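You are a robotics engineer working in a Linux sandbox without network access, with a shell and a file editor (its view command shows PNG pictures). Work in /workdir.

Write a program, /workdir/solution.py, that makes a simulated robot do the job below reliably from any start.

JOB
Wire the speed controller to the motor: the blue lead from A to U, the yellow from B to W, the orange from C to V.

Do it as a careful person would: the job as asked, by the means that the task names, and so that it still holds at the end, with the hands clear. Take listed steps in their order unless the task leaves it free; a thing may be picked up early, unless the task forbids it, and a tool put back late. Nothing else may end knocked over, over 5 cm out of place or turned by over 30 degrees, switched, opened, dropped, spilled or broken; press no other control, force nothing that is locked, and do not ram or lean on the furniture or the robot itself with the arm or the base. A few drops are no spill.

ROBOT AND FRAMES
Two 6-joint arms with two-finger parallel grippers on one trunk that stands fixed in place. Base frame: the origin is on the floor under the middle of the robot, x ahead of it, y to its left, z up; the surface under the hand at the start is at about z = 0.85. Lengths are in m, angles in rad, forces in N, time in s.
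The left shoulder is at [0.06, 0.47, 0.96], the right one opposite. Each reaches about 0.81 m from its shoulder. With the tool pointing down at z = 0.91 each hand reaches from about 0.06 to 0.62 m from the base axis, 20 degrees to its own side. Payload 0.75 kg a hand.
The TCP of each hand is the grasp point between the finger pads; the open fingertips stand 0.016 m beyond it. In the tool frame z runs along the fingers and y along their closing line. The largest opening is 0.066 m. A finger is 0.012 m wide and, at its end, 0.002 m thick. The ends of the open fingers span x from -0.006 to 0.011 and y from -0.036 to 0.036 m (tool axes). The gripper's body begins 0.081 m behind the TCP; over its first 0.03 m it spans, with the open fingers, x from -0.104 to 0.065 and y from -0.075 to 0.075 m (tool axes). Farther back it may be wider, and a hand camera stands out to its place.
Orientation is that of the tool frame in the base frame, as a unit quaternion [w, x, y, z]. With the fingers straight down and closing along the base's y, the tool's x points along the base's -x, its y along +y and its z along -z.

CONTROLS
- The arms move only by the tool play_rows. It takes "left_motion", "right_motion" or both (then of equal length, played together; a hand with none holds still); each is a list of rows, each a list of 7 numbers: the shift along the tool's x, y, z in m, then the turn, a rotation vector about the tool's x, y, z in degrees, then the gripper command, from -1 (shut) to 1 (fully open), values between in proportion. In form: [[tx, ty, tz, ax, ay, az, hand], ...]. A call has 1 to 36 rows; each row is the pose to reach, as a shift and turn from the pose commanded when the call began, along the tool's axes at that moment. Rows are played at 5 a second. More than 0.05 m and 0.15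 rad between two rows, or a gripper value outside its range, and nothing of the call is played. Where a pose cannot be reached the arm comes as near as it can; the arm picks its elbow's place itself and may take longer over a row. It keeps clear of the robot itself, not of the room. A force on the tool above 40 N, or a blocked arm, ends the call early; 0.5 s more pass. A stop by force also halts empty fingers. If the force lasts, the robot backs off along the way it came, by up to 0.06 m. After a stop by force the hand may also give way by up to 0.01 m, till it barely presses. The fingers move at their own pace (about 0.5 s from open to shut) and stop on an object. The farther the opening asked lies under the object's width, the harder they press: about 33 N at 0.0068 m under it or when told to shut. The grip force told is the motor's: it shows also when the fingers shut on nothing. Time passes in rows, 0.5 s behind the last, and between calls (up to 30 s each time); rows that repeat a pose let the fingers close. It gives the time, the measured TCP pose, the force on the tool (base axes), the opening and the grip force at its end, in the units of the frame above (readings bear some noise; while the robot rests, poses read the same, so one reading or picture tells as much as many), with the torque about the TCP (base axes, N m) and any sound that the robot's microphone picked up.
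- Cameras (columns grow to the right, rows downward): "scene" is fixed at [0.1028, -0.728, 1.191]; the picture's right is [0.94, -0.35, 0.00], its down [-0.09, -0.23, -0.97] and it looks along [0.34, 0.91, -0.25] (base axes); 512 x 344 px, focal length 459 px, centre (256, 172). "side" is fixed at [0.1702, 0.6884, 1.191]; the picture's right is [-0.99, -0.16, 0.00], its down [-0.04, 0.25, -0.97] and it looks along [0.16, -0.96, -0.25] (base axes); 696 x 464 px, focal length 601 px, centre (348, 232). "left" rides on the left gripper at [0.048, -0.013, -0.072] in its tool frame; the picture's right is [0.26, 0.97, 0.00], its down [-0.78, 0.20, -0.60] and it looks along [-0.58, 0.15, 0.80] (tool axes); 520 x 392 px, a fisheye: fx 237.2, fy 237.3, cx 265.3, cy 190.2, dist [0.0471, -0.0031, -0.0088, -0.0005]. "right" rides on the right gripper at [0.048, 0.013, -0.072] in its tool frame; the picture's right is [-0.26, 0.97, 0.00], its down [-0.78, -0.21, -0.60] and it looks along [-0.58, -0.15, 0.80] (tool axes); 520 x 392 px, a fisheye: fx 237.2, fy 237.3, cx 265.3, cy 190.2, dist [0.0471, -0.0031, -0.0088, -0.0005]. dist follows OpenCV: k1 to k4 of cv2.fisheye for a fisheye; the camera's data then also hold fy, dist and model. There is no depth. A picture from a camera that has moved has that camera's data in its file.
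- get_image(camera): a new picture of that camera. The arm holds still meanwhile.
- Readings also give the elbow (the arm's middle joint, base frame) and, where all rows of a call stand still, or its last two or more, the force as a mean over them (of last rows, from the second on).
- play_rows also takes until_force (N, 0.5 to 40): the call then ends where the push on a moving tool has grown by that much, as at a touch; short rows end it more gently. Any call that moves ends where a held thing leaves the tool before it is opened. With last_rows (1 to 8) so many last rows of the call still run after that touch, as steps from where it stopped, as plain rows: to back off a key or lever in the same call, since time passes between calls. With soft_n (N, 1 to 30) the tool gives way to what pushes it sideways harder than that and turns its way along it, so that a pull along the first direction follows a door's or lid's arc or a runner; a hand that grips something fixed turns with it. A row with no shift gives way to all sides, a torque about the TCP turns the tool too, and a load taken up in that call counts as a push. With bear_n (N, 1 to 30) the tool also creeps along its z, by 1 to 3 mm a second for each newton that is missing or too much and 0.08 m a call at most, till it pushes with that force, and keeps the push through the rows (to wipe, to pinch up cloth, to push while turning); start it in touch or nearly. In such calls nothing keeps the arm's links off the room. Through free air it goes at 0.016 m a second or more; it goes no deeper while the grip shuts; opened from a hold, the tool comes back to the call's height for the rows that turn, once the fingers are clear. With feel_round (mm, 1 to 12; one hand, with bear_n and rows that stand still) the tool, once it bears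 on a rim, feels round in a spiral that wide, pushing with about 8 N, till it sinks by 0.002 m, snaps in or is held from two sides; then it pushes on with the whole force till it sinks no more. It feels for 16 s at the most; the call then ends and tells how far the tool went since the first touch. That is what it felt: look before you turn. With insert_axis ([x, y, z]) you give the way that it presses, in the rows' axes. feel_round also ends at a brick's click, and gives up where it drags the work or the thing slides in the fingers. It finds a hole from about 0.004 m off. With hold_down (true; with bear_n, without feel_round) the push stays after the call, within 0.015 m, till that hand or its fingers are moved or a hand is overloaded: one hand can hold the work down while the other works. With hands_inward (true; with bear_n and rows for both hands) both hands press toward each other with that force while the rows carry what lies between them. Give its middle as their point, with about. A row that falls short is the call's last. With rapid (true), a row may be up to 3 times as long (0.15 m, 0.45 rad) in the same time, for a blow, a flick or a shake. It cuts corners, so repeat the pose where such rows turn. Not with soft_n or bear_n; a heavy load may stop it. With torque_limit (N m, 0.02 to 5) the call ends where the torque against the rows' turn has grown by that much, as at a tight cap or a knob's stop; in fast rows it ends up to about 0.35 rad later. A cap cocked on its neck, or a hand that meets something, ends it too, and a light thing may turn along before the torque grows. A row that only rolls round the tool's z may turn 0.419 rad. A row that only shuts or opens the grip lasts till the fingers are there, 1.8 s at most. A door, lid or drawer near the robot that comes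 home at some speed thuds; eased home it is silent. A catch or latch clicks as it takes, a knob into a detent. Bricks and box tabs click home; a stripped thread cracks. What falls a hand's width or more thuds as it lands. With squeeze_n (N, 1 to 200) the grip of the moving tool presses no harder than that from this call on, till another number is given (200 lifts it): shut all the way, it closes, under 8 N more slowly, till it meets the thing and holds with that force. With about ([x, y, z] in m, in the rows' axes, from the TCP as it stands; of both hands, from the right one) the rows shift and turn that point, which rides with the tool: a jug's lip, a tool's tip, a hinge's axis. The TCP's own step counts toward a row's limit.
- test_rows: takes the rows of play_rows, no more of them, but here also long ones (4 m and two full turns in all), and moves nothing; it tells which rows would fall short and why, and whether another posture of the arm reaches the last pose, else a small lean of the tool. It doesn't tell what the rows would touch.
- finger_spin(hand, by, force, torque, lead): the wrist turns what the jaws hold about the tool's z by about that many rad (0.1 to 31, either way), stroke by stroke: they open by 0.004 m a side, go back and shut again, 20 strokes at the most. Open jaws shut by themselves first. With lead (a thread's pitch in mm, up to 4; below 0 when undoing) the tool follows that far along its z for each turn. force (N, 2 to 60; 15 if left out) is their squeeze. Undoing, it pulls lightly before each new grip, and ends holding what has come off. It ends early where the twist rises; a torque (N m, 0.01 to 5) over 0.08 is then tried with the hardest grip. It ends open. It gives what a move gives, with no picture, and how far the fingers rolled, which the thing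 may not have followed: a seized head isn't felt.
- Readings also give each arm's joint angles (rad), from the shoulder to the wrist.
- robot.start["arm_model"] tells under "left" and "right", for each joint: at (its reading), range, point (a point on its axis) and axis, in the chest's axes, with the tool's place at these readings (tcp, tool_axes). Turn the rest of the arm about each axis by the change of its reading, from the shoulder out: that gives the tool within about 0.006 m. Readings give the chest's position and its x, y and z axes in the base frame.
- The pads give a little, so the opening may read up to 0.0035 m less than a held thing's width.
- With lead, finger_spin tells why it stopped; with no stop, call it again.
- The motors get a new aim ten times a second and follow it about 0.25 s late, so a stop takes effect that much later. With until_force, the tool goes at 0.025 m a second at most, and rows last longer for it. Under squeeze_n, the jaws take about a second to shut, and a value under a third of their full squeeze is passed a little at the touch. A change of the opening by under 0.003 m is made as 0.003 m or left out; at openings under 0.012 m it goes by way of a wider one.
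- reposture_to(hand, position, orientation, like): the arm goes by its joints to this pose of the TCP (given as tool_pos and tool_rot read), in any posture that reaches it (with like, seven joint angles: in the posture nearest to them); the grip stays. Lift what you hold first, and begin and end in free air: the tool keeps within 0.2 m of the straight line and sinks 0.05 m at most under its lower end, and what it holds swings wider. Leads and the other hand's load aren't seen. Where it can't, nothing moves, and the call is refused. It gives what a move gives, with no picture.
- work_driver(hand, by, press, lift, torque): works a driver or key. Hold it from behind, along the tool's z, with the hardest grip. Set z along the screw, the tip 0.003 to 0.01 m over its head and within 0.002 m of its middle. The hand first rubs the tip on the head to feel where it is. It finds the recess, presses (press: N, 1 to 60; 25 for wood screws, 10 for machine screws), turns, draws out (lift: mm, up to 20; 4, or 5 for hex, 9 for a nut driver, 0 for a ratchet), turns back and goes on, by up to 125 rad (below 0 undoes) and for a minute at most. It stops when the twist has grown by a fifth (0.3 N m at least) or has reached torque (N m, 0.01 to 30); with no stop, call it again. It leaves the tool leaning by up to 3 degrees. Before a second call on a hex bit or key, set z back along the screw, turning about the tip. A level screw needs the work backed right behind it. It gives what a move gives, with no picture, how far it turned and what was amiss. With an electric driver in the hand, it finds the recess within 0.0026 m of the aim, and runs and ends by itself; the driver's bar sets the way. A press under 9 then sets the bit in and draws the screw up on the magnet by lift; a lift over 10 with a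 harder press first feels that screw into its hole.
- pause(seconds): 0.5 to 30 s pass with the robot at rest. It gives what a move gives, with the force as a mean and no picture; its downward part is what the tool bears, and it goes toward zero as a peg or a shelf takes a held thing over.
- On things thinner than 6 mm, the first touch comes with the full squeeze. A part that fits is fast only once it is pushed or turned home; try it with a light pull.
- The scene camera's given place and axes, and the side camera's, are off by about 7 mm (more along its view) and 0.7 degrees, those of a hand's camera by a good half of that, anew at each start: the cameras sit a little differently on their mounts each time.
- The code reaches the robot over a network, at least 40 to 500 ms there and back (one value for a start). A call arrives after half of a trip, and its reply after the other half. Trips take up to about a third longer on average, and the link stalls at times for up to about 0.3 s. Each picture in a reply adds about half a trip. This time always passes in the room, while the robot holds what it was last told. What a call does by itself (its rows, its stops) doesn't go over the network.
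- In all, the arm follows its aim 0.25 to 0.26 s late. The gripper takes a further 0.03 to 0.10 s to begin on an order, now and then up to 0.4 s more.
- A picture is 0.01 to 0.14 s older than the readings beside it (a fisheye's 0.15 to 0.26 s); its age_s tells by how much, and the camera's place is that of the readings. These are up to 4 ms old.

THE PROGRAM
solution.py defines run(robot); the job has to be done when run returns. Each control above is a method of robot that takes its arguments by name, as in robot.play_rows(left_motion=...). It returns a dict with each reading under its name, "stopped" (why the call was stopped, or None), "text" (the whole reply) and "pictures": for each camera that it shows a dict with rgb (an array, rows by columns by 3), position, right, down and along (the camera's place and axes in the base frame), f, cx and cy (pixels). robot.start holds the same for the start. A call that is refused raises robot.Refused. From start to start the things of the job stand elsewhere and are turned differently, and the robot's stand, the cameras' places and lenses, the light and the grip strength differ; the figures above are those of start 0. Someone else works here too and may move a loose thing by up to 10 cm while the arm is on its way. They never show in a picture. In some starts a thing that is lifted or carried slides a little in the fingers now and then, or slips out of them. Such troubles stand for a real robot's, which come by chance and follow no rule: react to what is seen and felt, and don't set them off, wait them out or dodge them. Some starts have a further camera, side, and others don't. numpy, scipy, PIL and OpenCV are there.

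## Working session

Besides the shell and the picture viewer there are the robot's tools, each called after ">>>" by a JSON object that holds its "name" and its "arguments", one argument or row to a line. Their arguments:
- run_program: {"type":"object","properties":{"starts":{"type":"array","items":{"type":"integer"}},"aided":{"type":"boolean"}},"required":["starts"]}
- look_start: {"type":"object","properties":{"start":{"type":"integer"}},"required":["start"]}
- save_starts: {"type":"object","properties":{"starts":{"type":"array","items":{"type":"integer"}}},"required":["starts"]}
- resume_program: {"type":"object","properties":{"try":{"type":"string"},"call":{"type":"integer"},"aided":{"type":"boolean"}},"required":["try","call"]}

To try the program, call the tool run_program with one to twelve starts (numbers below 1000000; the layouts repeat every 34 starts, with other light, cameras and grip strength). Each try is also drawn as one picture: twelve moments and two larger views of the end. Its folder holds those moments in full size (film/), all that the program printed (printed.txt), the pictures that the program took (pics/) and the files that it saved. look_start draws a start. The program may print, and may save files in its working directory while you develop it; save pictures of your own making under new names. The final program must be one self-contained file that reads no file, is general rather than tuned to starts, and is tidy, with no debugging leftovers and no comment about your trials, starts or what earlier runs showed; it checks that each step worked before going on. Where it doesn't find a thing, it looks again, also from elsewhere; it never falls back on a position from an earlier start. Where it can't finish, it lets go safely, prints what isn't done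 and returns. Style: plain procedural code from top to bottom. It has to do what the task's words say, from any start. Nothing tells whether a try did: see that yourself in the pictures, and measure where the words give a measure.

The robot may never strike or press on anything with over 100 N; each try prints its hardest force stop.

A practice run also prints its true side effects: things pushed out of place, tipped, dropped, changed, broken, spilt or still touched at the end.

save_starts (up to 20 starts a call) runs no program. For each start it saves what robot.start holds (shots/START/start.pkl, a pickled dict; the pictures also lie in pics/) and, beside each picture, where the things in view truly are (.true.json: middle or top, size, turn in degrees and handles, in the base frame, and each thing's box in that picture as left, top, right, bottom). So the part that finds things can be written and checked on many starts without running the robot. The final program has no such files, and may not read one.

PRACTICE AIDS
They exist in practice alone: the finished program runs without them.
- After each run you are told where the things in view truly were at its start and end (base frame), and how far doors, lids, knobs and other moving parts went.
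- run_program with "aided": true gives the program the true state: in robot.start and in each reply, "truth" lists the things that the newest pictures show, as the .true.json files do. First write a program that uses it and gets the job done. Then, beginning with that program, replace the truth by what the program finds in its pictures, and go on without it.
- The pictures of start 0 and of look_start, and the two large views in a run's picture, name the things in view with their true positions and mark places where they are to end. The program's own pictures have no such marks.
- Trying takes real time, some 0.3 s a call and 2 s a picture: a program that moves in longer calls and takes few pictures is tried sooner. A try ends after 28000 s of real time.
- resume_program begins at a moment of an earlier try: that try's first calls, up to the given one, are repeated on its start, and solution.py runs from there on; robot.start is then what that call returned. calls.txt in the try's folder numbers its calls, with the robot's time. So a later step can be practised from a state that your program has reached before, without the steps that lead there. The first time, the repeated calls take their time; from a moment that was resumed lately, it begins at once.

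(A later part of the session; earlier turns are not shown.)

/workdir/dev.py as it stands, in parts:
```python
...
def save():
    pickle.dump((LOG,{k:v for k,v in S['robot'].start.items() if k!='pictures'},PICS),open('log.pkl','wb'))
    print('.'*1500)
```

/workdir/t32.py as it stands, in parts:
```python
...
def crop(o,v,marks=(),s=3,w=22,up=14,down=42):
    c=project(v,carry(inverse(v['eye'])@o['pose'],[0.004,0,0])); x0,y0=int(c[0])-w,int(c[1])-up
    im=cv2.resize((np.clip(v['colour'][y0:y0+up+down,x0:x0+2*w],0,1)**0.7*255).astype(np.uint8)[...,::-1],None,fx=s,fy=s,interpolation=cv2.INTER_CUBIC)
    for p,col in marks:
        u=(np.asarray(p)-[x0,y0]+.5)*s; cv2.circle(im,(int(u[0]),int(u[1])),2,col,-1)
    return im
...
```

>>> {"name": "run_program", "arguments": {
  "starts": [104871,519720,739729,320081,463392,624360,946315,102900,798795,293177,361482,170012]
}}

```text
start 104871: the program ran to its end; ended at 820 s after 384 calls; force stops 0; side effects: none; picture: runs/037_start104871/film.png
truly, at the start (base frame, m): yellow lead middle [0.289, 0.19, 0.854]; yellow plug middle [0.364, 0.244, 0.856], turned -84.0 degrees; yellow plug middle [0.372, 0.148, 0.856], turned -87.0 degrees; orange lead middle [0.313, 0.163, 0.853]; orange plug middle [0.39, 0.214, 0.856], turned -88.0 degrees; orange plug middle [0.393, 0.118, 0.856], turned -89.0 degrees; blue lead middle [0.3, -0.009, 0.853]; blue plug middle [0.386, 0.025, 0.856], turned -99.0 degrees; blue plug middle [0.37, -0.069, 0.856], turned -99.0 degrees; motor test stand middle [0.484, 0.13, 0.883], turned -90.0 degrees; receiver switch middle [0.563, 0.054, 0.873], slid to 0.0 (shut 0.0, open 0.01); servo test board middle [0.595, 0.01, 0.872], turned -84.0 degrees; servo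 arm middle [0.627, -0.032, 0.899], turned to -0.0 degrees (shut -50.0, open 50.0); spares tray middle [0.59, 0.515, 0.857], turned -87.0 degrees; new charge port middle [0.637, 0.487, 0.86], turned -87.0 degrees; new battery plug middle [0.626, 0.548, 0.856], turned -90.0 degrees
truly, at the end (base frame, m): yellow lead middle [0.391, 0.113, 0.877]; yellow plug middle [0.445, 0.216, 0.882], turned -90.0 degrees; yellow plug middle [0.442, 0.008, 0.882], turned -92.0 degrees; orange lead middle [0.369, 0.114, 0.877]; orange plug middle [0.445, 0.18, 0.882], turned -91.0 degrees; orange plug middle [0.442, 0.044, 0.882], turned -91.0 degrees; blue lead middle [0.379, 0.168, 0.871]; blue plug middle [0.446, 0.252, 0.882], turned -91.0 degrees; blue plug middle [0.443, 0.08, 0.882], turned -91.0 degrees; motor test stand middle [0.485, 0.129, 0.883], turned -91.0 degrees; spares tray middle [0.59, 0.515, 0.857], turned -87.0 degrees; receiver switch middle [0.563, 0.054, 0.873], slid to 0.0 (shut 0.0, open 0.01); new battery plug middle [0.626, 0.548, 0.856], turned -90.0 degrees
truly, parts that move: receiver switch slides from 0 (shut) to 10 (open) mm: 0 at the start, 0 to 0 on the way, 0 at the end; servo arm turns from -50 (shut) to 50 (open) degrees: -0 at the start, -0 to -0 on the way, -0 at the end; tester button slides from 0 (shut) to 3 (open) mm: -0 at the start, -0 to -0 on the way, -0 at the end
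All three leads are plugged in.

start 519720: the program ran to its end; ended at 737 s after 336 calls; force stops 0; side effects: none; picture: runs/037_start519720/film.png
truly, at the start (base frame, m): yellow lead middle [0.286, 0.243, 0.853]; yellow plug middle [0.357, 0.303, 0.856], turned -82.0 degrees; yellow plug middle [0.371, 0.208, 0.856], turned -82.0 degrees; orange lead middle [0.312, 0.089, 0.853]; orange plug middle [0.399, 0.12, 0.856], turned -102.0 degrees; orange plug middle [0.379, 0.026, 0.856], turned -102.0 degrees; blue lead middle [0.256, -0.046, 0.853]; blue plug middle [0.342, -0.012, 0.856], turned -99.0 degrees; blue plug middle [0.326, -0.107, 0.856], turned -99.0 degrees; motor test stand middle [0.482, 0.094, 0.883], turned -87.0 degrees; receiver switch middle [0.563, 0.004, 0.873], slid to 0.0 (shut 0.0, open 0.01); servo test board middle [0.595, -0.04, 0.872], turned -84.0 degrees; servo arm middle [0.627, -0.082, 0.899], turned to -0.0 degrees (shut -50.0, open 50.0); cover screw middle [0.537, 0.437, 0.854], turned 3.0 degrees; cover screw middle [0.549, 0.438, 0.854], turned 3.0 degrees; cover screw middle [0.561, 0.438, 0.854], turned 3.0 degrees
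truly, at the end (base frame, m): yellow lead middle [0.389, 0.072, 0.877]; yellow plug middle [0.437, 0.177, 0.882], turned -87.0 degrees; yellow plug middle [0.446, -0.03, 0.882], turned -88.0 degrees; orange lead middle [0.367, 0.071, 0.877]; orange plug middle [0.438, 0.142, 0.882], turned -87.0 degrees; orange plug middle [0.444, 0.006, 0.882], turned -88.0 degrees; blue lead middle [0.374, 0.124, 0.87]; blue plug middle [0.435, 0.214, 0.882], turned -87.0 degrees; blue plug middle [0.443, 0.042, 0.882], turned -88.0 degrees; cover screw middle [0.537, 0.437, 0.854], turned 3.0 degrees; motor test stand middle [0.482, 0.094, 0.883], turned -87.0 degrees; cover screw middle [0.549, 0.438, 0.854], turned 3.0 degrees; cover screw middle [0.561, 0.438, 0.854], turned 3.0 degrees; cover screw middle [0.573, 0.439, 0.854], turned 3.0 degrees; spares tray middle [0.59, 0.465, 0.857], turned -87.0 degrees; new battery lead middle [0.598, 0.482, 0.854]
truly, parts that move: receiver switch slides from 0 (shut) to 10 (open) mm: 0 at the start, 0 to 0 on the way, 0 at the end; servo arm turns from -50 (shut) to 50 (open) degrees: -0 at the start, -0 to -0 on the way, -0 at the end; tester button slides from 0 (shut) to 3 (open) mm: -0 at the start, -0 to -0 on the way, -0 at the end
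All three leads are plugged in.

start 739729: the program ran to its end; ended at 640 s after 335 calls; force stops 0; side effects: none; picture: runs/037_start739729/film.png
truly, at the start (base frame, m): yellow lead middle [0.334, 0.207, 0.853]; yellow plug middle [0.392, 0.279, 0.856], turned -71.0 degrees; yellow plug middle [0.424, 0.189, 0.856], turned -70.0 degrees; orange lead middle [0.348, 0.04, 0.853]; orange plug middle [0.407, 0.11, 0.856], turned -72.0 degrees; orange plug middle [0.437, 0.02, 0.856], turned -70.0 degrees; blue lead middle [0.346, -0.033, 0.854]; blue plug middle [0.439, -0.037, 0.856], turned -124.0 degrees; blue plug middle [0.385, -0.117, 0.856], turned -124.0 degrees; motor test stand middle [0.535, 0.048, 0.883], turned -89.0 degrees; receiver switch middle [0.613, 0.004, 0.873], slid to 0.0 (shut 0.0, open 0.01); servo test board middle [0.645, -0.04, 0.872], turned -84.0 degrees; servo arm middle [0.677, -0.082, 0.899], turned to -0.0 degrees (shut -50.0, open 50.0)
truly, at the end (base frame, m): yellow lead middle [0.441, 0.029, 0.876]; yellow plug middle [0.492, 0.133, 0.882], turned -88.0 degrees; yellow plug middle [0.495, -0.075, 0.882], turned -90.0 degrees; orange lead middle [0.419, 0.029, 0.876]; orange plug middle [0.493, 0.097, 0.882], turned -89.0 degrees; orange plug middle [0.494, -0.039, 0.882], turned -89.0 degrees; blue lead middle [0.427, 0.083, 0.87]; blue plug middle [0.492, 0.169, 0.882], turned -89.0 degrees; blue plug middle [0.494, -0.003, 0.882], turned -90.0 degrees; motor test stand middle [0.535, 0.048, 0.883], turned -89.0 degrees; spares tray middle [0.64, 0.465, 0.857], turned -87.0 degrees; new charge port middle [0.687, 0.437, 0.86], turned -87.0 degrees
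truly, parts that move: receiver switch slides from 0 (shut) to 10 (open) mm: 0 at the start, 0 to 0 on the way, 0 at the end; servo arm turns from -50 (shut) to 50 (open) degrees: -0 at the start, -0 to -0 on the way, -0 at the end; tester button slides from 0 (shut) to 3 (open) mm: -0 at the start, -0 to -0 on the way, -0 at the end
All three leads are plugged in.

start 320081: the program ran to its end; ended at 645 s after 314 calls; force stops 0; side effects: none; picture: runs/037_start320081/film.png
truly, at the start (base frame, m): yellow lead middle [0.468, 0.265, 0.853]; yellow plug middle [0.519, 0.342, 0.856], turned -65.0 degrees; yellow plug middle [0.559, 0.255, 0.856], turned -65.0 degrees; orange lead middle [0.345, 0.047, 0.853]; orange plug middle [0.404, 0.118, 0.856], turned -71.0 degrees; orange plug middle [0.435, 0.027, 0.856], turned -71.0 degrees; blue lead middle [0.285, -0.072, 0.852]; blue plug middle [0.363, -0.022, 0.856], turned -89.0 degrees; blue plug middle [0.365, -0.118, 0.856], turned -89.0 degrees; motor test stand middle [0.533, 0.055, 0.883], turned -93.0 degrees; receiver switch middle [0.613, 0.004, 0.873], slid to 0.0 (shut 0.0, open 0.01); servo test board middle [0.645, -0.04, 0.872], turned -84.0 degrees; servo arm middle [0.677, -0.082, 0.899], turned to -0.0 degrees (shut -50.0, open 50.0)
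truly, at the end (base frame, m): yellow lead middle [0.439, 0.044, 0.875]; yellow plug middle [0.496, 0.143, 0.882], turned -92.0 degrees; yellow plug middle [0.485, -0.064, 0.882], turned -94.0 degrees; orange lead middle [0.416, 0.044, 0.874]; orange plug middle [0.494, 0.107, 0.882], turned -93.0 degrees; orange plug middle [0.487, -0.028, 0.882], turned -93.0 degrees; blue lead middle [0.429, 0.099, 0.868]; blue plug middle [0.498, 0.179, 0.882], turned -93.0 degrees; blue plug middle [0.489, 0.008, 0.882], turned -93.0 degrees; cover screw middle [0.599, 0.438, 0.854], turned 3.0 degrees; cover screw middle [0.611, 0.438, 0.854], turned 3.0 degrees; motor test stand middle [0.533, 0.055, 0.883], turned -93.0 degrees; cover screw middle [0.623, 0.439, 0.854], turned 3.0 degrees; spares tray middle [0.64, 0.465, 0.857], turned -87.0 degrees; new battery lead middle [0.648, 0.482, 0.854]; new charge port middle [0.687, 0.437, 0.86], turned -87.0 degrees
truly, parts that move: receiver switch slides from 0 (shut) to 10 (open) mm: 0 at the start, 0 to 0 on the way, 0 at the end; servo arm turns from -50 (shut) to 50 (open) degrees: -0 at the start, -0 to -0 on the way, -0 at the end; tester button slides from 0 (shut) to 3 (open) mm: -0 at the start, -0 to -0 on the way, -0 at the end
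All three leads are plugged in.

start 463392: the program ran to its end; ended at 584 s after 305 calls; force stops 0; side effects: none; picture: runs/037_start463392/film.png
truly, at the start (base frame, m): yellow lead middle [0.227, 0.103, 0.853]; yellow plug middle [0.308, 0.147, 0.856], turned -93.0 degrees; yellow plug middle [0.303, 0.051, 0.856], turned -93.0 degrees; orange lead middle [0.24, -0.064, 0.853]; orange plug middle [0.319, -0.015, 0.856], turned -90.0 degrees; orange plug middle [0.319, -0.111, 0.856], turned -90.0 degrees; blue lead middle [0.267, -0.234, 0.853]; blue plug middle [0.345, -0.185, 0.856], turned -89.0 degrees; blue plug middle [0.347, -0.281, 0.856], turned -89.0 degrees; motor test stand middle [0.432, -0.072, 0.883], turned -88.0 degrees; receiver switch middle [0.513, -0.146, 0.873], slid to 0.0 (shut 0.0, open 0.01); servo arm middle [0.577, -0.232, 0.899], turned to -0.0 degrees (shut -50.0, open 50.0); servo test board middle [0.545, -0.19, 0.872], turned -84.0 degrees; spares tray middle [0.54, 0.315, 0.857], turned -87.0 degrees; tester button middle [0.667, -0.087, 0.89], slid to -0.0 (shut 0.0, open 0.003)
truly, at the end (base frame, m): yellow lead middle [0.344, -0.096, 0.876]; yellow plug middle [0.39, 0.011, 0.882], turned -85.0 degrees; yellow plug middle [0.404, -0.196, 0.882], turned -87.0 degrees; orange lead middle [0.323, -0.098, 0.876]; orange plug middle [0.392, -0.025, 0.882], turned -86.0 degrees; orange plug middle [0.402, -0.161, 0.882], turned -86.0 degrees; blue lead middle [0.327, -0.044, 0.87]; blue plug middle [0.387, 0.047, 0.882], turned -86.0 degrees; blue plug middle [0.399, -0.125, 0.882], turned -86.0 degrees; spares tray middle [0.54, 0.315, 0.857], turned -87.0 degrees; new battery lead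 middle [0.548, 0.332, 0.854]; servo arm middle [0.577, -0.232, 0.899], turned to -0.0 degrees (shut -50.0, open 50.0); receiver switch middle [0.513, -0.146, 0.873], slid to 0.0 (shut 0.0, open 0.01); servo test board middle [0.545, -0.19, 0.872], turned -84.0 degrees; new battery plug middle [0.576, 0.348, 0.856], turned -90.0 degrees; new charge port middle [0.587, 0.287, 0.86], turned -87.0 degrees
truly, parts that move: receiver switch slides from 0 (shut) to 10 (open) mm: 0 at the start, 0 to 0 on the way, 0 at the end; servo arm turns from -50 (shut) to 50 (open) degrees: -0 at the start, -0 to -0 on the way, -0 at the end; tester button slides from 0 (shut) to 3 (open) mm: -0 at the start, -0 to -0 on the way, -0 at the end
All three leads are plugged in.

start 624360: the program ran to its end; ended at 613 s after 335 calls; force stops 1, the hardest at 41 N; side effects: none; picture: runs/037_start624360/film.png
truly, at the start (base frame, m): yellow lead middle [0.3, 0.29, 0.853]; yellow plug middle [0.391, 0.304, 0.856], turned -113.0 degrees; yellow plug middle [0.354, 0.216, 0.856], turned -113.0 degrees; orange lead middle [0.3, 0.13, 0.853]; orange plug middle [0.392, 0.133, 0.856], turned -119.0 degrees; orange plug middle [0.346, 0.05, 0.856], turned -119.0 degrees; blue lead middle [0.301, -0.034, 0.853]; blue plug middle [0.393, -0.032, 0.856], turned -120.0 degrees; blue plug middle [0.345, -0.115, 0.856], turned -120.0 degrees; motor test stand middle [0.489, 0.104, 0.883], turned -90.0 degrees; receiver switch middle [0.563, 0.004, 0.873], slid to 0.0 (shut 0.0, open 0.01); servo test board middle [0.595, -0.04, 0.872], turned -84.0 degrees; servo arm middle [0.627, -0.082, 0.899], turned to -0.0 degrees (shut -50.0, open 50.0); spares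 tray middle [0.59, 0.465, 0.857], turned -87.0 degrees; new battery lead middle [0.598, 0.482, 0.854]; new charge port middle [0.637, 0.437, 0.86], turned -87.0 degrees
truly, at the end (base frame, m): yellow lead middle [0.399, 0.089, 0.876]; yellow plug middle [0.454, 0.191, 0.882], turned -91.0 degrees; yellow plug middle [0.448, -0.017, 0.882], turned -92.0 degrees; orange lead middle [0.377, 0.09, 0.875]; orange plug middle [0.453, 0.155, 0.882], turned -92.0 degrees; orange plug middle [0.449, 0.019, 0.882], turned -92.0 degrees; blue lead middle [0.387, 0.142, 0.87]; blue plug middle [0.455, 0.227, 0.882], turned -91.0 degrees; blue plug middle [0.45, 0.055, 0.882], turned -92.0 degrees; motor test stand middle [0.493, 0.104, 0.883], turned -92.0 degrees; spares tray middle [0.59, 0.465, 0.857], turned -87.0 degrees; new battery lead middle [0.598, 0.482, 0.854]; new charge port middle [0.637, 0.437, 0.86], turned -87.0 degrees; new board plug middle [0.629, 0.471, 0.855], turned -90.0 degrees; new battery plug middle [0.626, 0.498, 0.856], turned -90.0 degrees; servo arm middle [0.627, -0.082, 0.899], turned to -0.0 degrees (shut -50.0, open 50.0)
truly, parts that move: receiver switch slides from 0 (shut) to 10 (open) mm: 0 at the start, 0 to 0 on the way, 0 at the end; servo arm turns from -50 (shut) to 50 (open) degrees: -0 at the start, -0 to -0 on the way, -0 at the end; tester button slides from 0 (shut) to 3 (open) mm: -0 at the start, -0 to -0 on the way, -0 at the end
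All three leads are plugged in.

start 946315: the program ran to its end; ended at 766 s after 389 calls; force stops 0; side effects: none; picture: runs/037_start946315/film.png
truly, at the start (base frame, m): yellow lead middle [0.221, 0.214, 0.853]; yellow plug middle [0.308, 0.246, 0.856], turned -101.0 degrees; yellow plug middle [0.289, 0.152, 0.856], turned -101.0 degrees; orange lead middle [0.273, -0.002, 0.853]; orange plug middle [0.344, 0.057, 0.856], turned -82.0 degrees; orange plug middle [0.357, -0.038, 0.856], turned -82.0 degrees; blue lead middle [0.265, -0.133, 0.853]; blue plug middle [0.336, -0.075, 0.856], turned -82.0 degrees; blue plug middle [0.35, -0.17, 0.856], turned -82.0 degrees; motor test stand middle [0.439, 0.052, 0.883], turned -91.0 degrees; receiver switch middle [0.513, -0.046, 0.873], slid to 0.0 (shut 0.0, open 0.01); servo test board middle [0.545, -0.09, 0.872], turned -84.0 degrees; spares tray middle [0.54, 0.415, 0.857], turned -87.0 degrees; servo arm middle [0.577, -0.132, 0.899], turned to -0.0 degrees (shut -50.0, open 50.0); new charge port middle [0.587, 0.387, 0.86], turned -87.0 degrees; new battery plug middle [0.576, 0.448, 0.856], turned -90.0 degrees
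truly, at the end (base frame, m): yellow lead middle [0.345, 0.036, 0.877]; yellow plug middle [0.4, 0.138, 0.882], turned -90.0 degrees; yellow plug middle [0.397, -0.069, 0.882], turned -92.0 degrees; orange lead middle [0.324, 0.036, 0.876]; orange plug middle [0.399, 0.102, 0.882], turned -91.0 degrees; orange plug middle [0.397, -0.034, 0.882], turned -91.0 degrees; blue lead middle [0.333, 0.089, 0.871]; blue plug middle [0.4, 0.174, 0.882], turned -90.0 degrees; blue plug middle [0.398, 0.003, 0.882], turned -91.0 degrees; spares tray middle [0.54, 0.415, 0.857], turned -87.0 degrees; motor test stand middle [0.44, 0.052, 0.883], turned -91.0 degrees; new charge port middle [0.587, 0.387, 0.86], turned -87.0 degrees; new battery plug middle [0.576, 0.448, 0.856], turned -90.0 degrees; servo arm middle [0.577, -0.132, 0.899], turned to -0.0 degrees (shut -50.0, open 50.0); servo test board middle [0.545, -0.09, 0.872], turned -84.0 degrees; receiver switch middle [0.513, -0.046, 0.873], slid to 0.0 (shut 0.0, open 0.01)
truly, parts that move: receiver switch slides from 0 (shut) to 10 (open) mm: 0 at the start, 0 to 0 on the way, 0 at the end; servo arm turns from -50 (shut) to 50 (open) degrees: -0 at the start, -0 to -0 on the way, -0 at the end; tester button slides from 0 (shut) to 3 (open) mm: -0 at the start, -0 to -0 on the way, -0 at the end
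All three leads are plugged in.

start 102900: the program ran to its end; ended at 879 s after 399 calls; force stops 0; side effects: none; picture: runs/037_start102900/film.png
truly, at the start (base frame, m): yellow lead middle [0.332, 0.097, 0.853]; yellow plug middle [0.388, 0.171, 0.856], turned -68.0 degrees; yellow plug middle [0.423, 0.081, 0.856], turned -69.0 degrees; orange lead middle [0.375, 0.168, 0.853]; orange plug middle [0.45, 0.222, 0.856], turned -86.0 degrees; orange plug middle [0.457, 0.126, 0.856], turned -86.0 degrees; blue lead middle [0.354, -0.064, 0.853]; blue plug middle [0.431, -0.013, 0.856], turned -88.0 degrees; blue plug middle [0.435, -0.109, 0.856], turned -88.0 degrees; motor test stand middle [0.534, 0.092, 0.883], turned -90.0 degrees; receiver switch middle [0.613, 0.004, 0.873], slid to 0.0 (shut 0.0, open 0.01); servo test board middle [0.645, -0.04, 0.872], turned -84.0 degrees; servo arm middle [0.677, -0.082, 0.899], turned to -0.0 degrees (shut -50.0, open 50.0)
truly, at the end (base frame, m): yellow lead middle [0.444, 0.077, 0.877]; yellow plug middle [0.498, 0.179, 0.882], turned -91.0 degrees; yellow plug middle [0.492, -0.029, 0.882], turned -92.0 degrees; orange lead middle [0.421, 0.078, 0.877]; orange plug middle [0.497, 0.143, 0.882], turned -91.0 degrees; orange plug middle [0.493, 0.007, 0.882], turned -92.0 degrees; blue lead middle [0.432, 0.131, 0.87]; blue plug middle [0.499, 0.215, 0.882], turned -91.0 degrees; blue plug middle [0.494, 0.043, 0.882], turned -92.0 degrees; motor test stand middle [0.537, 0.092, 0.883], turned -92.0 degrees; cover screw middle [0.623, 0.439, 0.854], turned 3.0 degrees; spares tray middle [0.64, 0.465, 0.857], turned -87.0 degrees; new battery lead middle [0.648, 0.482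, 0.854]; new charge port middle [0.687, 0.437, 0.86], turned -87.0 degrees; new board plug middle [0.679, 0.471, 0.855], turned -90.0 degrees
truly, parts that move: receiver switch slides from 0 (shut) to 10 (open) mm: 0 at the start, 0 to 0 on the way, 0 at the end; servo arm turns from -50 (shut) to 50 (open) degrees: -0 at the start, -0 to -0 on the way, -0 at the end; tester button slides from 0 (shut) to 3 (open) mm: -0 at the start, -0 to -0 on the way, -0 at the end
All three leads are plugged in.

start 798795: the program ran to its end; ended at 621 s after 342 calls; force stops 0; side effects: none; picture: runs/037_start798795/film.png
truly, at the start (base frame, m): yellow lead middle [0.289, 0.167, 0.853]; yellow plug middle [0.366, 0.218, 0.856], turned -88.0 degrees; yellow plug middle [0.368, 0.122, 0.856], turned -88.0 degrees; orange lead middle [0.284, 0.024, 0.853]; orange plug middle [0.377, 0.025, 0.856], turned -121.0 degrees; orange plug middle [0.327, -0.057, 0.856], turned -121.0 degrees; blue lead middle [0.319, -0.175, 0.853]; blue plug middle [0.402, -0.133, 0.856], turned -94.0 degrees; blue plug middle [0.394, -0.229, 0.856], turned -94.0 degrees; motor test stand middle [0.479, 0.01, 0.883], turned -90.0 degrees; receiver switch middle [0.563, -0.096, 0.873], slid to 0.0 (shut 0.0, open 0.01); servo test board middle [0.595, -0.14, 0.872], turned -84.0 degrees; servo arm middle [0.627, -0.182, 0.899], turned to -0.0 degrees (shut -50.0, open 50.0)
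truly, at the end (base frame, m): yellow lead middle [0.385, -0.007, 0.877]; yellow plug middle [0.438, 0.096, 0.882], turned -89.0 degrees; yellow plug middle [0.438, -0.111, 0.882], turned -91.0 degrees; orange lead middle [0.363, -0.007, 0.876]; orange plug middle [0.438, 0.06, 0.882], turned -90.0 degrees; orange plug middle [0.438, -0.076, 0.882], turned -90.0 degrees; blue lead middle [0.372, 0.046, 0.87]; blue plug middle [0.438, 0.132, 0.882], turned -90.0 degrees; blue plug middle [0.438, -0.039, 0.882], turned -90.0 degrees; spares tray middle [0.59, 0.365, 0.857], turned -87.0 degrees; servo arm middle [0.627, -0.182, 0.899], turned to -0.0 degrees (shut -50.0, open 50.0); new battery plug middle [0.626, 0.398, 0.856], turned -90.0 degrees; motor test stand middle [0.479, 0.01, 0.883], turned -90.0 degrees; receiver switch middle [0.563, -0.096, 0.873], slid to 0.0 (shut 0.0, open 0.01); servo test board middle [0.595, -0.14, 0.872], turned -84.0 degrees
truly, parts that move: receiver switch slides from 0 (shut) to 10 (open) mm: 0 at the start, 0 to 0 on the way, 0 at the end; servo arm turns from -50 (shut) to 50 (open) degrees: -0 at the start, -0 to -0 on the way, -0 at the end; tester button slides from 0 (shut) to 3 (open) mm: -0 at the start, -0 to -0 on the way, -0 at the end
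All three leads are plugged in.

start 293177: the program ran to its end; ended at 735 s after 351 calls; force stops 0; side effects: none; picture: runs/037_start293177/film.png
truly, at the start (base frame, m): yellow lead middle [0.432, 0.338, 0.853]; yellow plug middle [0.525, 0.337, 0.856], turned -123.0 degrees; yellow plug middle [0.473, 0.256, 0.856], turned -122.0 degrees; orange lead middle [0.36, 0.076, 0.853]; orange plug middle [0.439, 0.124, 0.856], turned -90.0 degrees; orange plug middle [0.439, 0.028, 0.856], turned -90.0 degrees; blue lead middle [0.363, -0.053, 0.853]; blue plug middle [0.447, -0.014, 0.856], turned -96.0 degrees; blue plug middle [0.436, -0.109, 0.856], turned -96.0 degrees; motor test stand middle [0.532, 0.064, 0.883], turned -88.0 degrees; cover screw middle [0.599, 0.438, 0.854], turned 3.0 degrees; cover screw middle [0.611, 0.438, 0.854], turned 3.0 degrees; receiver switch middle [0.613, 0.004, 0.873], slid to 0.0 (shut 0.0, open 0.01); spares tray middle [0.64, 0.465, 0.857], turned -87.0 degrees; new charge port middle [0.687, 0.437, 0.86], turned -87.0 degrees; servo test board middle [0.645, -0.04, 0.872], turned -84.0 degrees
truly, at the end (base frame, m): yellow lead middle [0.439, 0.043, 0.877]; yellow plug middle [0.488, 0.148, 0.882], turned -87.0 degrees; yellow plug middle [0.495, -0.059, 0.882], turned -89.0 degrees; orange lead middle [0.417, 0.043, 0.876]; orange plug middle [0.489, 0.113, 0.882], turned -88.0 degrees; orange plug middle [0.494, -0.023, 0.882], turned -88.0 degrees; blue lead middle [0.423, 0.096, 0.87]; blue plug middle [0.486, 0.184, 0.882], turned -88.0 degrees; blue plug middle [0.492, 0.013, 0.882], turned -88.0 degrees; cover screw middle [0.599, 0.438, 0.854], turned 3.0 degrees; motor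 test stand middle [0.532, 0.064, 0.883], turned -88.0 degrees; cover screw middle [0.611, 0.438, 0.854], turned 3.0 degrees; spares tray middle [0.64, 0.465, 0.857], turned -87.0 degrees
truly, parts that move: receiver switch slides from 0 (shut) to 10 (open) mm: 0 at the start, 0 to 0 on the way, 0 at the end; servo arm turns from -50 (shut) to 50 (open) degrees: -0 at the start, -0 to -0 on the way, -0 at the end; tester button slides from 0 (shut) to 3 (open) mm: -0 at the start, -0 to -0 on the way, -0 at the end
All three leads are plugged in.

start 361482: the program ran to its end; ended at 674 s after 357 calls; force stops 0; side effects: none; picture: runs/037_start361482/film.png
truly, at the start (base frame, m): yellow lead middle [0.249, 0.136, 0.853]; yellow plug middle [0.309, 0.206, 0.856], turned -72.0 degrees; yellow plug middle [0.338, 0.115, 0.856], turned -72.0 degrees; orange lead middle [0.271, -0.001, 0.853]; orange plug middle [0.352, 0.044, 0.856], turned -92.0 degrees; orange plug middle [0.348, -0.052, 0.856], turned -92.0 degrees; blue lead middle [0.173, -0.162, 0.85]; blue plug middle [0.247, -0.107, 0.856], turned -85.0 degrees; blue plug middle [0.256, -0.202, 0.856], turned -85.0 degrees; motor test stand middle [0.425, -0.023, 0.883], turned -90.0 degrees; receiver switch middle [0.513, -0.096, 0.873], slid to 0.0 (shut 0.0, open 0.01); servo test board middle [0.545, -0.14, 0.872], turned -84.0 degrees; servo arm middle [0.577, -0.182, 0.899], turned to -0.0 degrees (shut -50.0, open 50.0)
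truly, at the end (base frame, m): yellow lead middle [0.331, -0.04, 0.876]; yellow plug middle [0.384, 0.063, 0.882], turned -89.0 degrees; yellow plug middle [0.383, -0.145, 0.882], turned -91.0 degrees; orange lead middle [0.309, -0.04, 0.875]; orange plug middle [0.383, 0.027, 0.882], turned -90.0 degrees; orange plug middle [0.383, -0.109, 0.882], turned -90.0 degrees; blue lead middle [0.321, 0.013, 0.867]; blue plug middle [0.384, 0.099, 0.882], turned -90.0 degrees; blue plug middle [0.383, -0.073, 0.882], turned -90.0 degrees; spares tray middle [0.54, 0.365, 0.857], turned -87.0 degrees; new board plug middle [0.579, 0.371, 0.855], turned -90.0 degrees; new battery plug middle [0.576, 0.398, 0.856], turned -90.0 degrees; servo test board middle [0.545, -0.14, 0.872], turned -84.0 degrees; receiver switch middle [0.513, -0.096, 0.873], slid to 0.0 (shut 0.0, open 0.01); motor test stand middle [0.425, -0.023, 0.883], turned -90.0 degrees; solder dispenser middle [0.703, 0.386, 0.858], turned 96.0 degrees
truly, parts that move: receiver switch slides from 0 (shut) to 10 (open) mm: 0 at the start, 0 to 0 on the way, 0 at the end; servo arm turns from -50 (shut) to 50 (open) degrees: -0 at the start, -0 to -0 on the way, -0 at the end; tester button slides from 0 (shut) to 3 (open) mm: -0 at the start, -0 to -0 on the way, -0 at the end
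All three leads are plugged in.

start 170012: the program ran to its end; ended at 609 s after 330 calls; force stops 0; side effects: none; picture: runs/037_start170012/film.png
truly, at the start (base frame, m): yellow lead middle [0.294, 0.245, 0.852]; yellow plug middle [0.379, 0.28, 0.856], turned -99.0 degrees; yellow plug middle [0.364, 0.185, 0.856], turned -99.0 degrees; orange lead middle [0.358, 0.052, 0.853]; orange plug middle [0.421, 0.119, 0.856], turned -74.0 degrees; orange plug middle [0.447, 0.027, 0.856], turned -74.0 degrees; blue lead middle [0.341, -0.068, 0.853]; blue plug middle [0.413, -0.011, 0.856], turned -83.0 degrees; blue plug middle [0.425, -0.106, 0.856], turned -83.0 degrees; motor test stand middle [0.537, 0.085, 0.883], turned -90.0 degrees; receiver switch middle [0.613, 0.004, 0.873], slid to 0.0 (shut 0.0, open 0.01); servo test board middle [0.645, -0.04, 0.872], turned -84.0 degrees; servo arm middle [0.677, -0.082, 0.899], turned to -0.0 degrees (shut -50.0, open 50.0)
truly, at the end (base frame, m): yellow lead middle [0.443, 0.068, 0.877]; yellow plug middle [0.496, 0.171, 0.882], turned -89.0 degrees; yellow plug middle [0.495, -0.037, 0.882], turned -91.0 degrees; orange lead middle [0.421, 0.067, 0.876]; orange plug middle [0.496, 0.135, 0.882], turned -90.0 degrees; orange plug middle [0.496, -0.001, 0.882], turned -90.0 degrees; blue lead middle [0.43, 0.122, 0.871]; blue plug middle [0.496, 0.207, 0.882], turned -90.0 degrees; blue plug middle [0.496, 0.035, 0.882], turned -90.0 degrees; motor test stand middle [0.537, 0.085, 0.883], turned -90.0 degrees; spares tray middle [0.64, 0.465, 0.857], turned -87.0 degrees; new battery lead middle [0.648, 0.482, 0.854]; new charge port middle [0.687, 0.437, 0.86], turned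 -87.0 degrees
truly, parts that move: receiver switch slides from 0 (shut) to 10 (open) mm: 0 at the start, 0 to 0 on the way, 0 at the end; servo arm turns from -50 (shut) to 50 (open) degrees: -0 at the start, -0 to -0 on the way, -0 at the end; tester button slides from 0 (shut) to 3 (open) mm: -0 at the start, -0 to -0 on the way, -0 at the end
All three leads are plugged in.
```

```bash
cd /workdir && cmp solution.py final_v15.py && echo same && wc -l solution.py && ls runs | grep '^037' && ls runs/037_start624360 && cat runs/037_start624360/printed.txt | head -40 && grep -n -i -E 'force|stop' runs/037_start624360/calls.txt | head -40
```

```text
same
1597 solution.py
037_start102900
037_start104871
037_start170012
037_start293177
037_start320081
037_start361482
037_start463392
037_start519720
037_start624360
037_start739729
037_start798795
037_start946315
calls.txt
film
film.png
pics
printed.txt
solution.py
All three leads are plugged in.
```

View /workdir/runs/037_start624360/film.png

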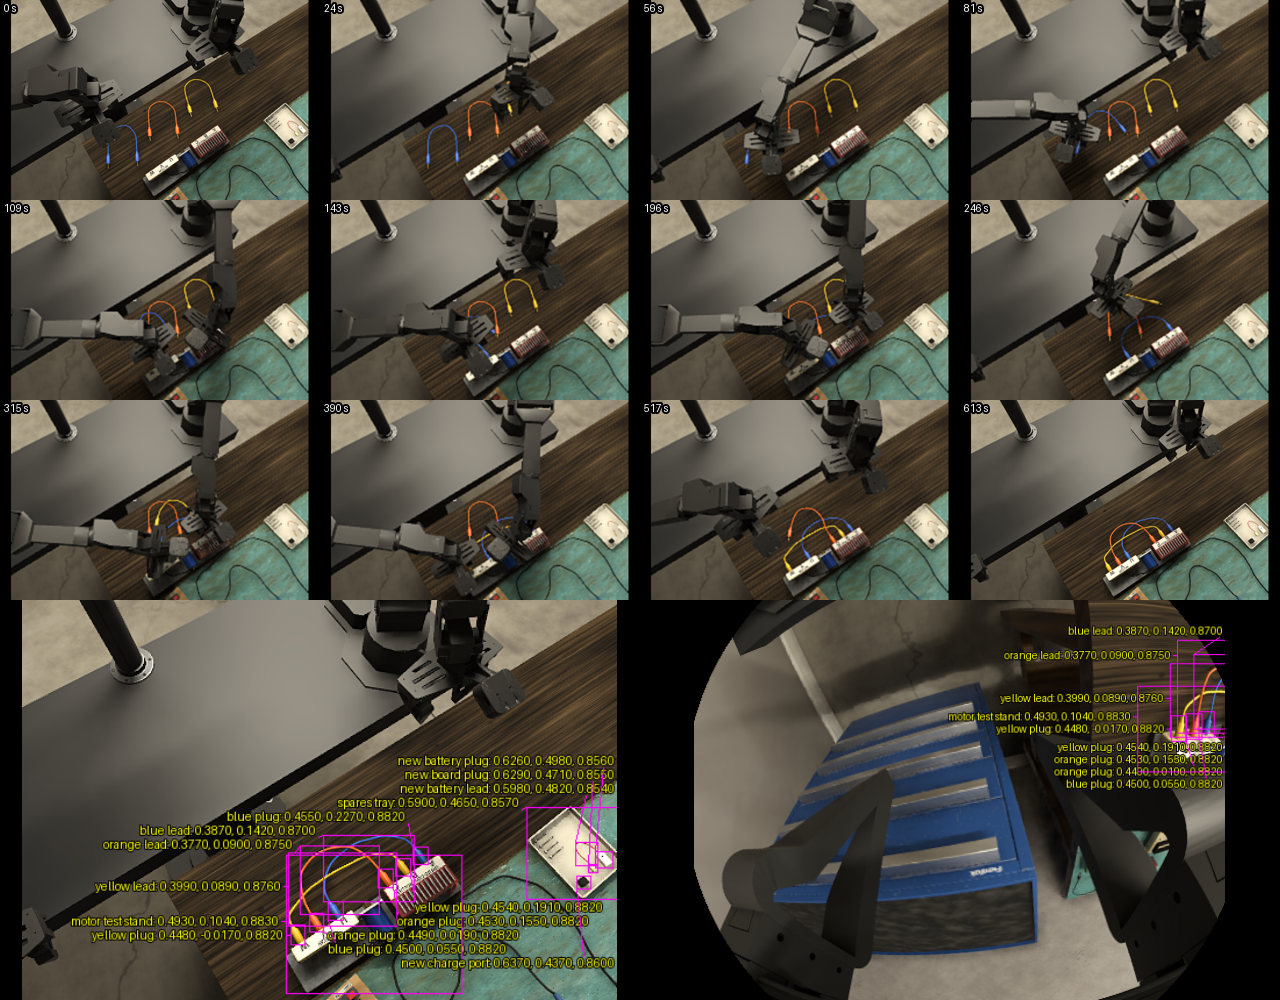

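```bash
cd /workdir && wc -l runs/037_start624360/calls.txt && head -30 runs/037_start624360/calls.txt | cut -c1-220 && echo ... && awk '{ $1=""; $2=""; print }' runs/037_start624360/calls.txt | sed 's/[0-9.]\+//g' | sort | uniq -c | sort -rn | head -20; for d in runs/037_*; do echo "$d: $(cat $d/printed.txt | tr '\n' ' ') calls=$(wc -l < $d/calls.txt) last=$(tail -1 $d/calls.txt | cut -c1-60)"; done; for d in runs/037_*; do cmp $d/solution.py solution.py; done
```

```text
335 runs/037_start624360/calls.txt
1 2.1 s reposture_to
2 3.4 s play_rows
3 3.5 s get_image
4 5.1 s play_rows
5 5.2 s get_image
6 7.4 s reposture_to
7 9.0 s play_rows
8 9.0 s get_image
9 10.7 s play_rows
10 10.7 s get_image
11 14.5 s play_rows
12 17.8 s play_rows
13 17.9 s get_image
14 21.8 s play_rows
15 21.9 s get_image
16 23.9 s play_rows
17 26.0 s play_rows
18 29.8 s play_rows
19 29.9 s get_image
20 32.0 s play_rows
21 34.0 s play_rows
22 34.1 s get_image
23 36.7 s play_rows
24 36.8 s get_image
25 44.0 s play_rows
26 47.4 s play_rows
27 47.4 s get_image
28 49.0 s play_rows
29 49.1 s get_image
30 51.5 s play_rows
...
    224   s play_rows
    109   s get_image
      2   s reposture_to
runs/037_start102900: All three leads are plugged in.  calls=399 last=399 879.3 s play_rows
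runs/037_start104871: All three leads are plugged in.  calls=384 last=384 820.0 s play_rows
runs/037_start170012: All three leads are plugged in.  calls=330 last=330 609.1 s play_rows
runs/037_start293177: All three leads are plugged in.  calls=351 last=351 735.3 s play_rows
runs/037_start320081: All three leads are plugged in.  calls=314 last=314 644.7 s play_rows
runs/037_start361482: All three leads are plugged in.  calls=357 last=357 674.4 s play_rows
runs/037_start463392: All three leads are plugged in.  calls=305 last=305 583.6 s play_rows
runs/037_start519720: All three leads are plugged in.  calls=336 last=336 736.7 s play_rows
runs/037_start624360: All three leads are plugged in.  calls=335 last=335 612.5 s play_rows
runs/037_start739729: All three leads are plugged in.  calls=335 last=335 639.6 s play_rows
runs/037_start798795: All three leads are plugged in.  calls=342 last=342 621.3 s play_rows
runs/037_start946315: All three leads are plugged in.  calls=389 last=389 766.0 s play_rows
```

```bash
cd /workdir && python3 - <<'E'
from PIL import Image, ImageDraw
import glob
ds=sorted(glob.glob('runs/037_*'))
W,H=520,350
M=Image.new('RGB',(W*4,H*3))
for i,d in enumerate(ds):
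    fs=sorted(glob.glob(d+'/film/*'))
    if i==0: print(fs)
    im=Image.open(d+'/film.png').convert('RGB')
    t=im.crop((960,400,1280,600)).resize((W,H-25),Image.LANCZOS)
    M.paste(t,((i%4)*W,(i//4)*H+25))
    ImageDraw.Draw(M).text(((i%4)*W+5,(i//4)*H+5),d,fill=(255,255,0))
M.save('ends_037.png')
E
```

```text
['runs/037_start102900/film/00_0s.png', 'runs/037_start102900/film/01_40s.png', 'runs/037_start102900/film/02_65s.png', 'runs/037_start102900/film/03_105s.png', 'runs/037_start102900/film/04_154s.png', 'runs/037_start102900/film/05_195s.png', 'runs/037_start102900/film/06_281s.png', 'runs/037_start102900/film/07_352s.png', 'runs/037_start102900/film/08_487s.png', 'runs/037_start102900/film/09_676s.png', 'runs/037_start102900/film/10_752s.png', 'runs/037_start102900/film/11_879s.png']
```

View /workdir/ends_037.png

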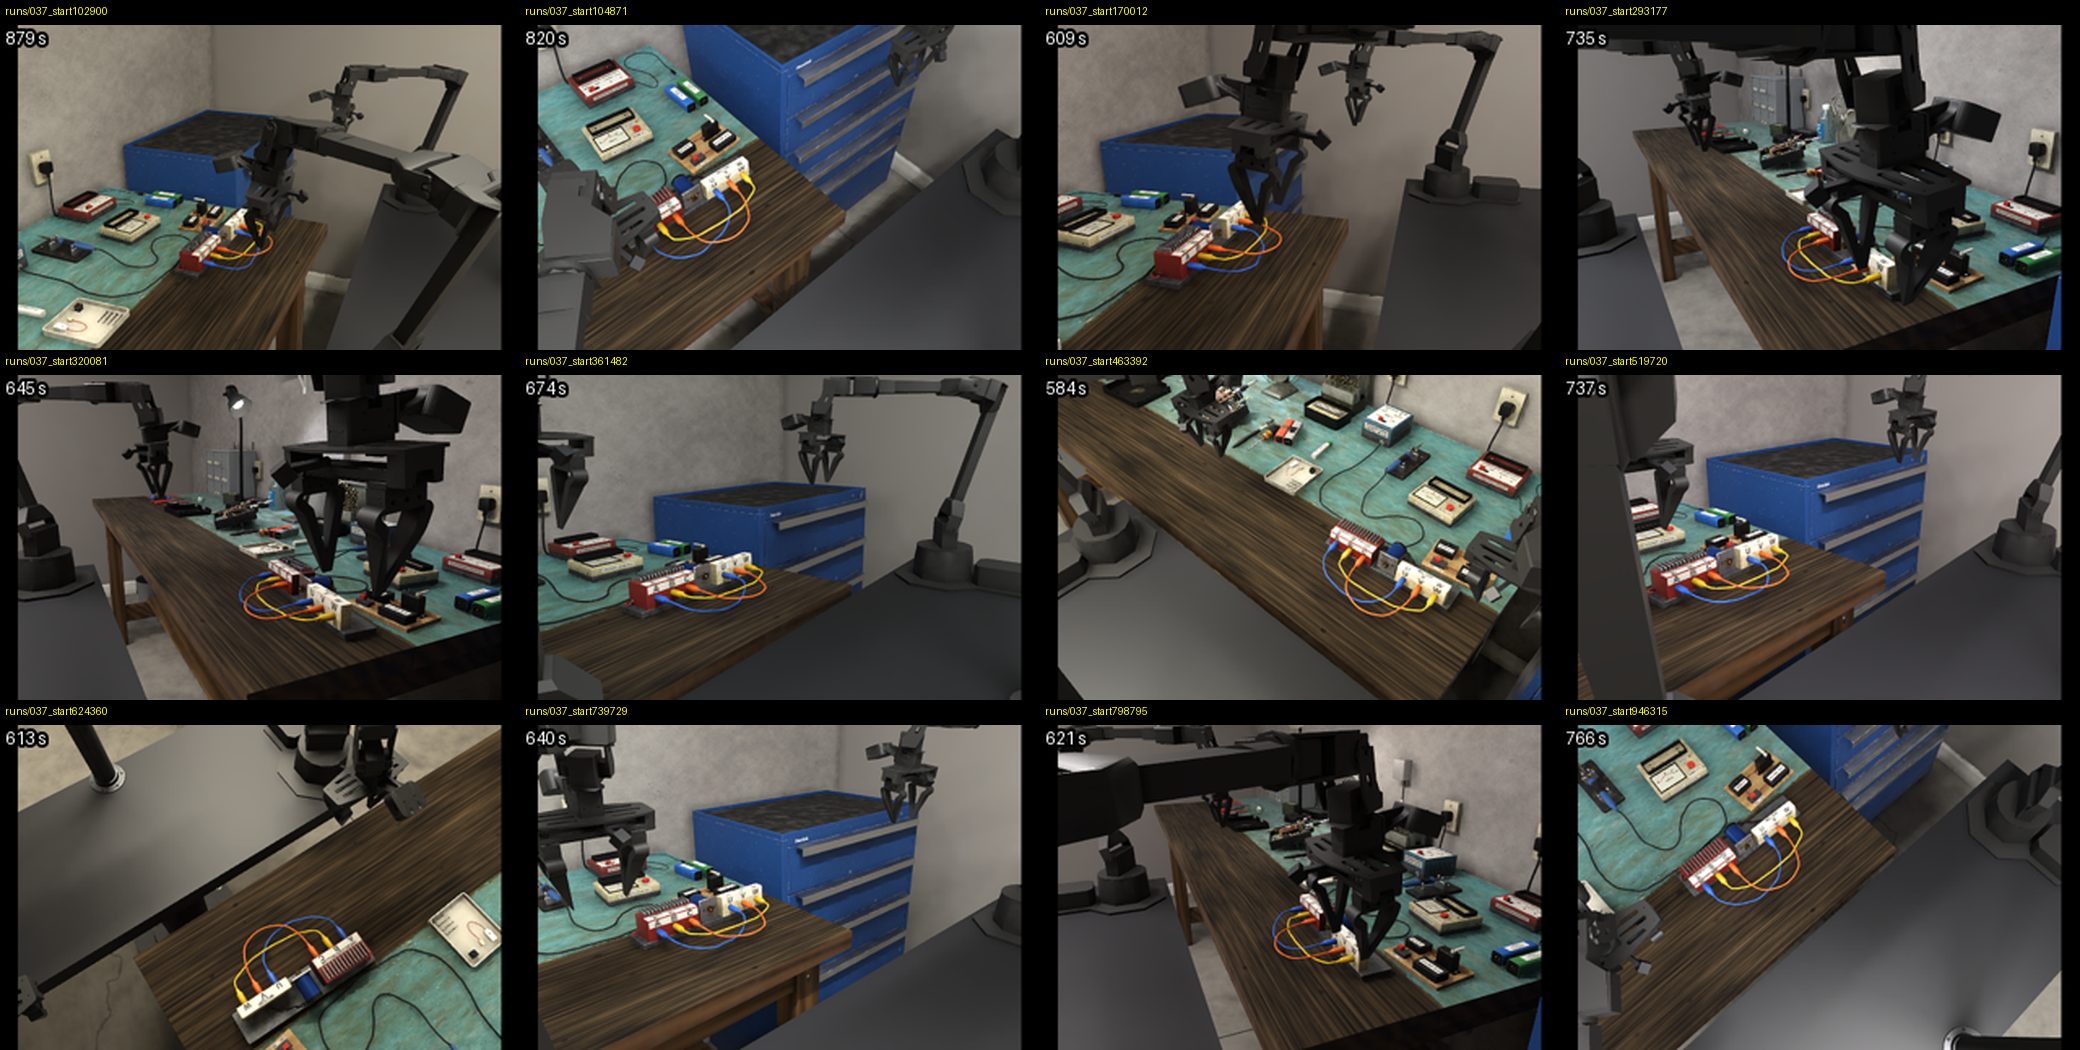

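```bash
cd /workdir && grep -n -E 'open\(|pickle|truth|imwrite|\.save\(|import |TODO|debug' solution.py; python3 -c "import ast;ast.parse(open('solution.py').read());print('ok')"
```

```text
7:from itertools import product
9:import cv2
10:import numpy as np
11:from scipy.ndimage import map_coordinates
12:from scipy.spatial.transform import Rotation
ok
```

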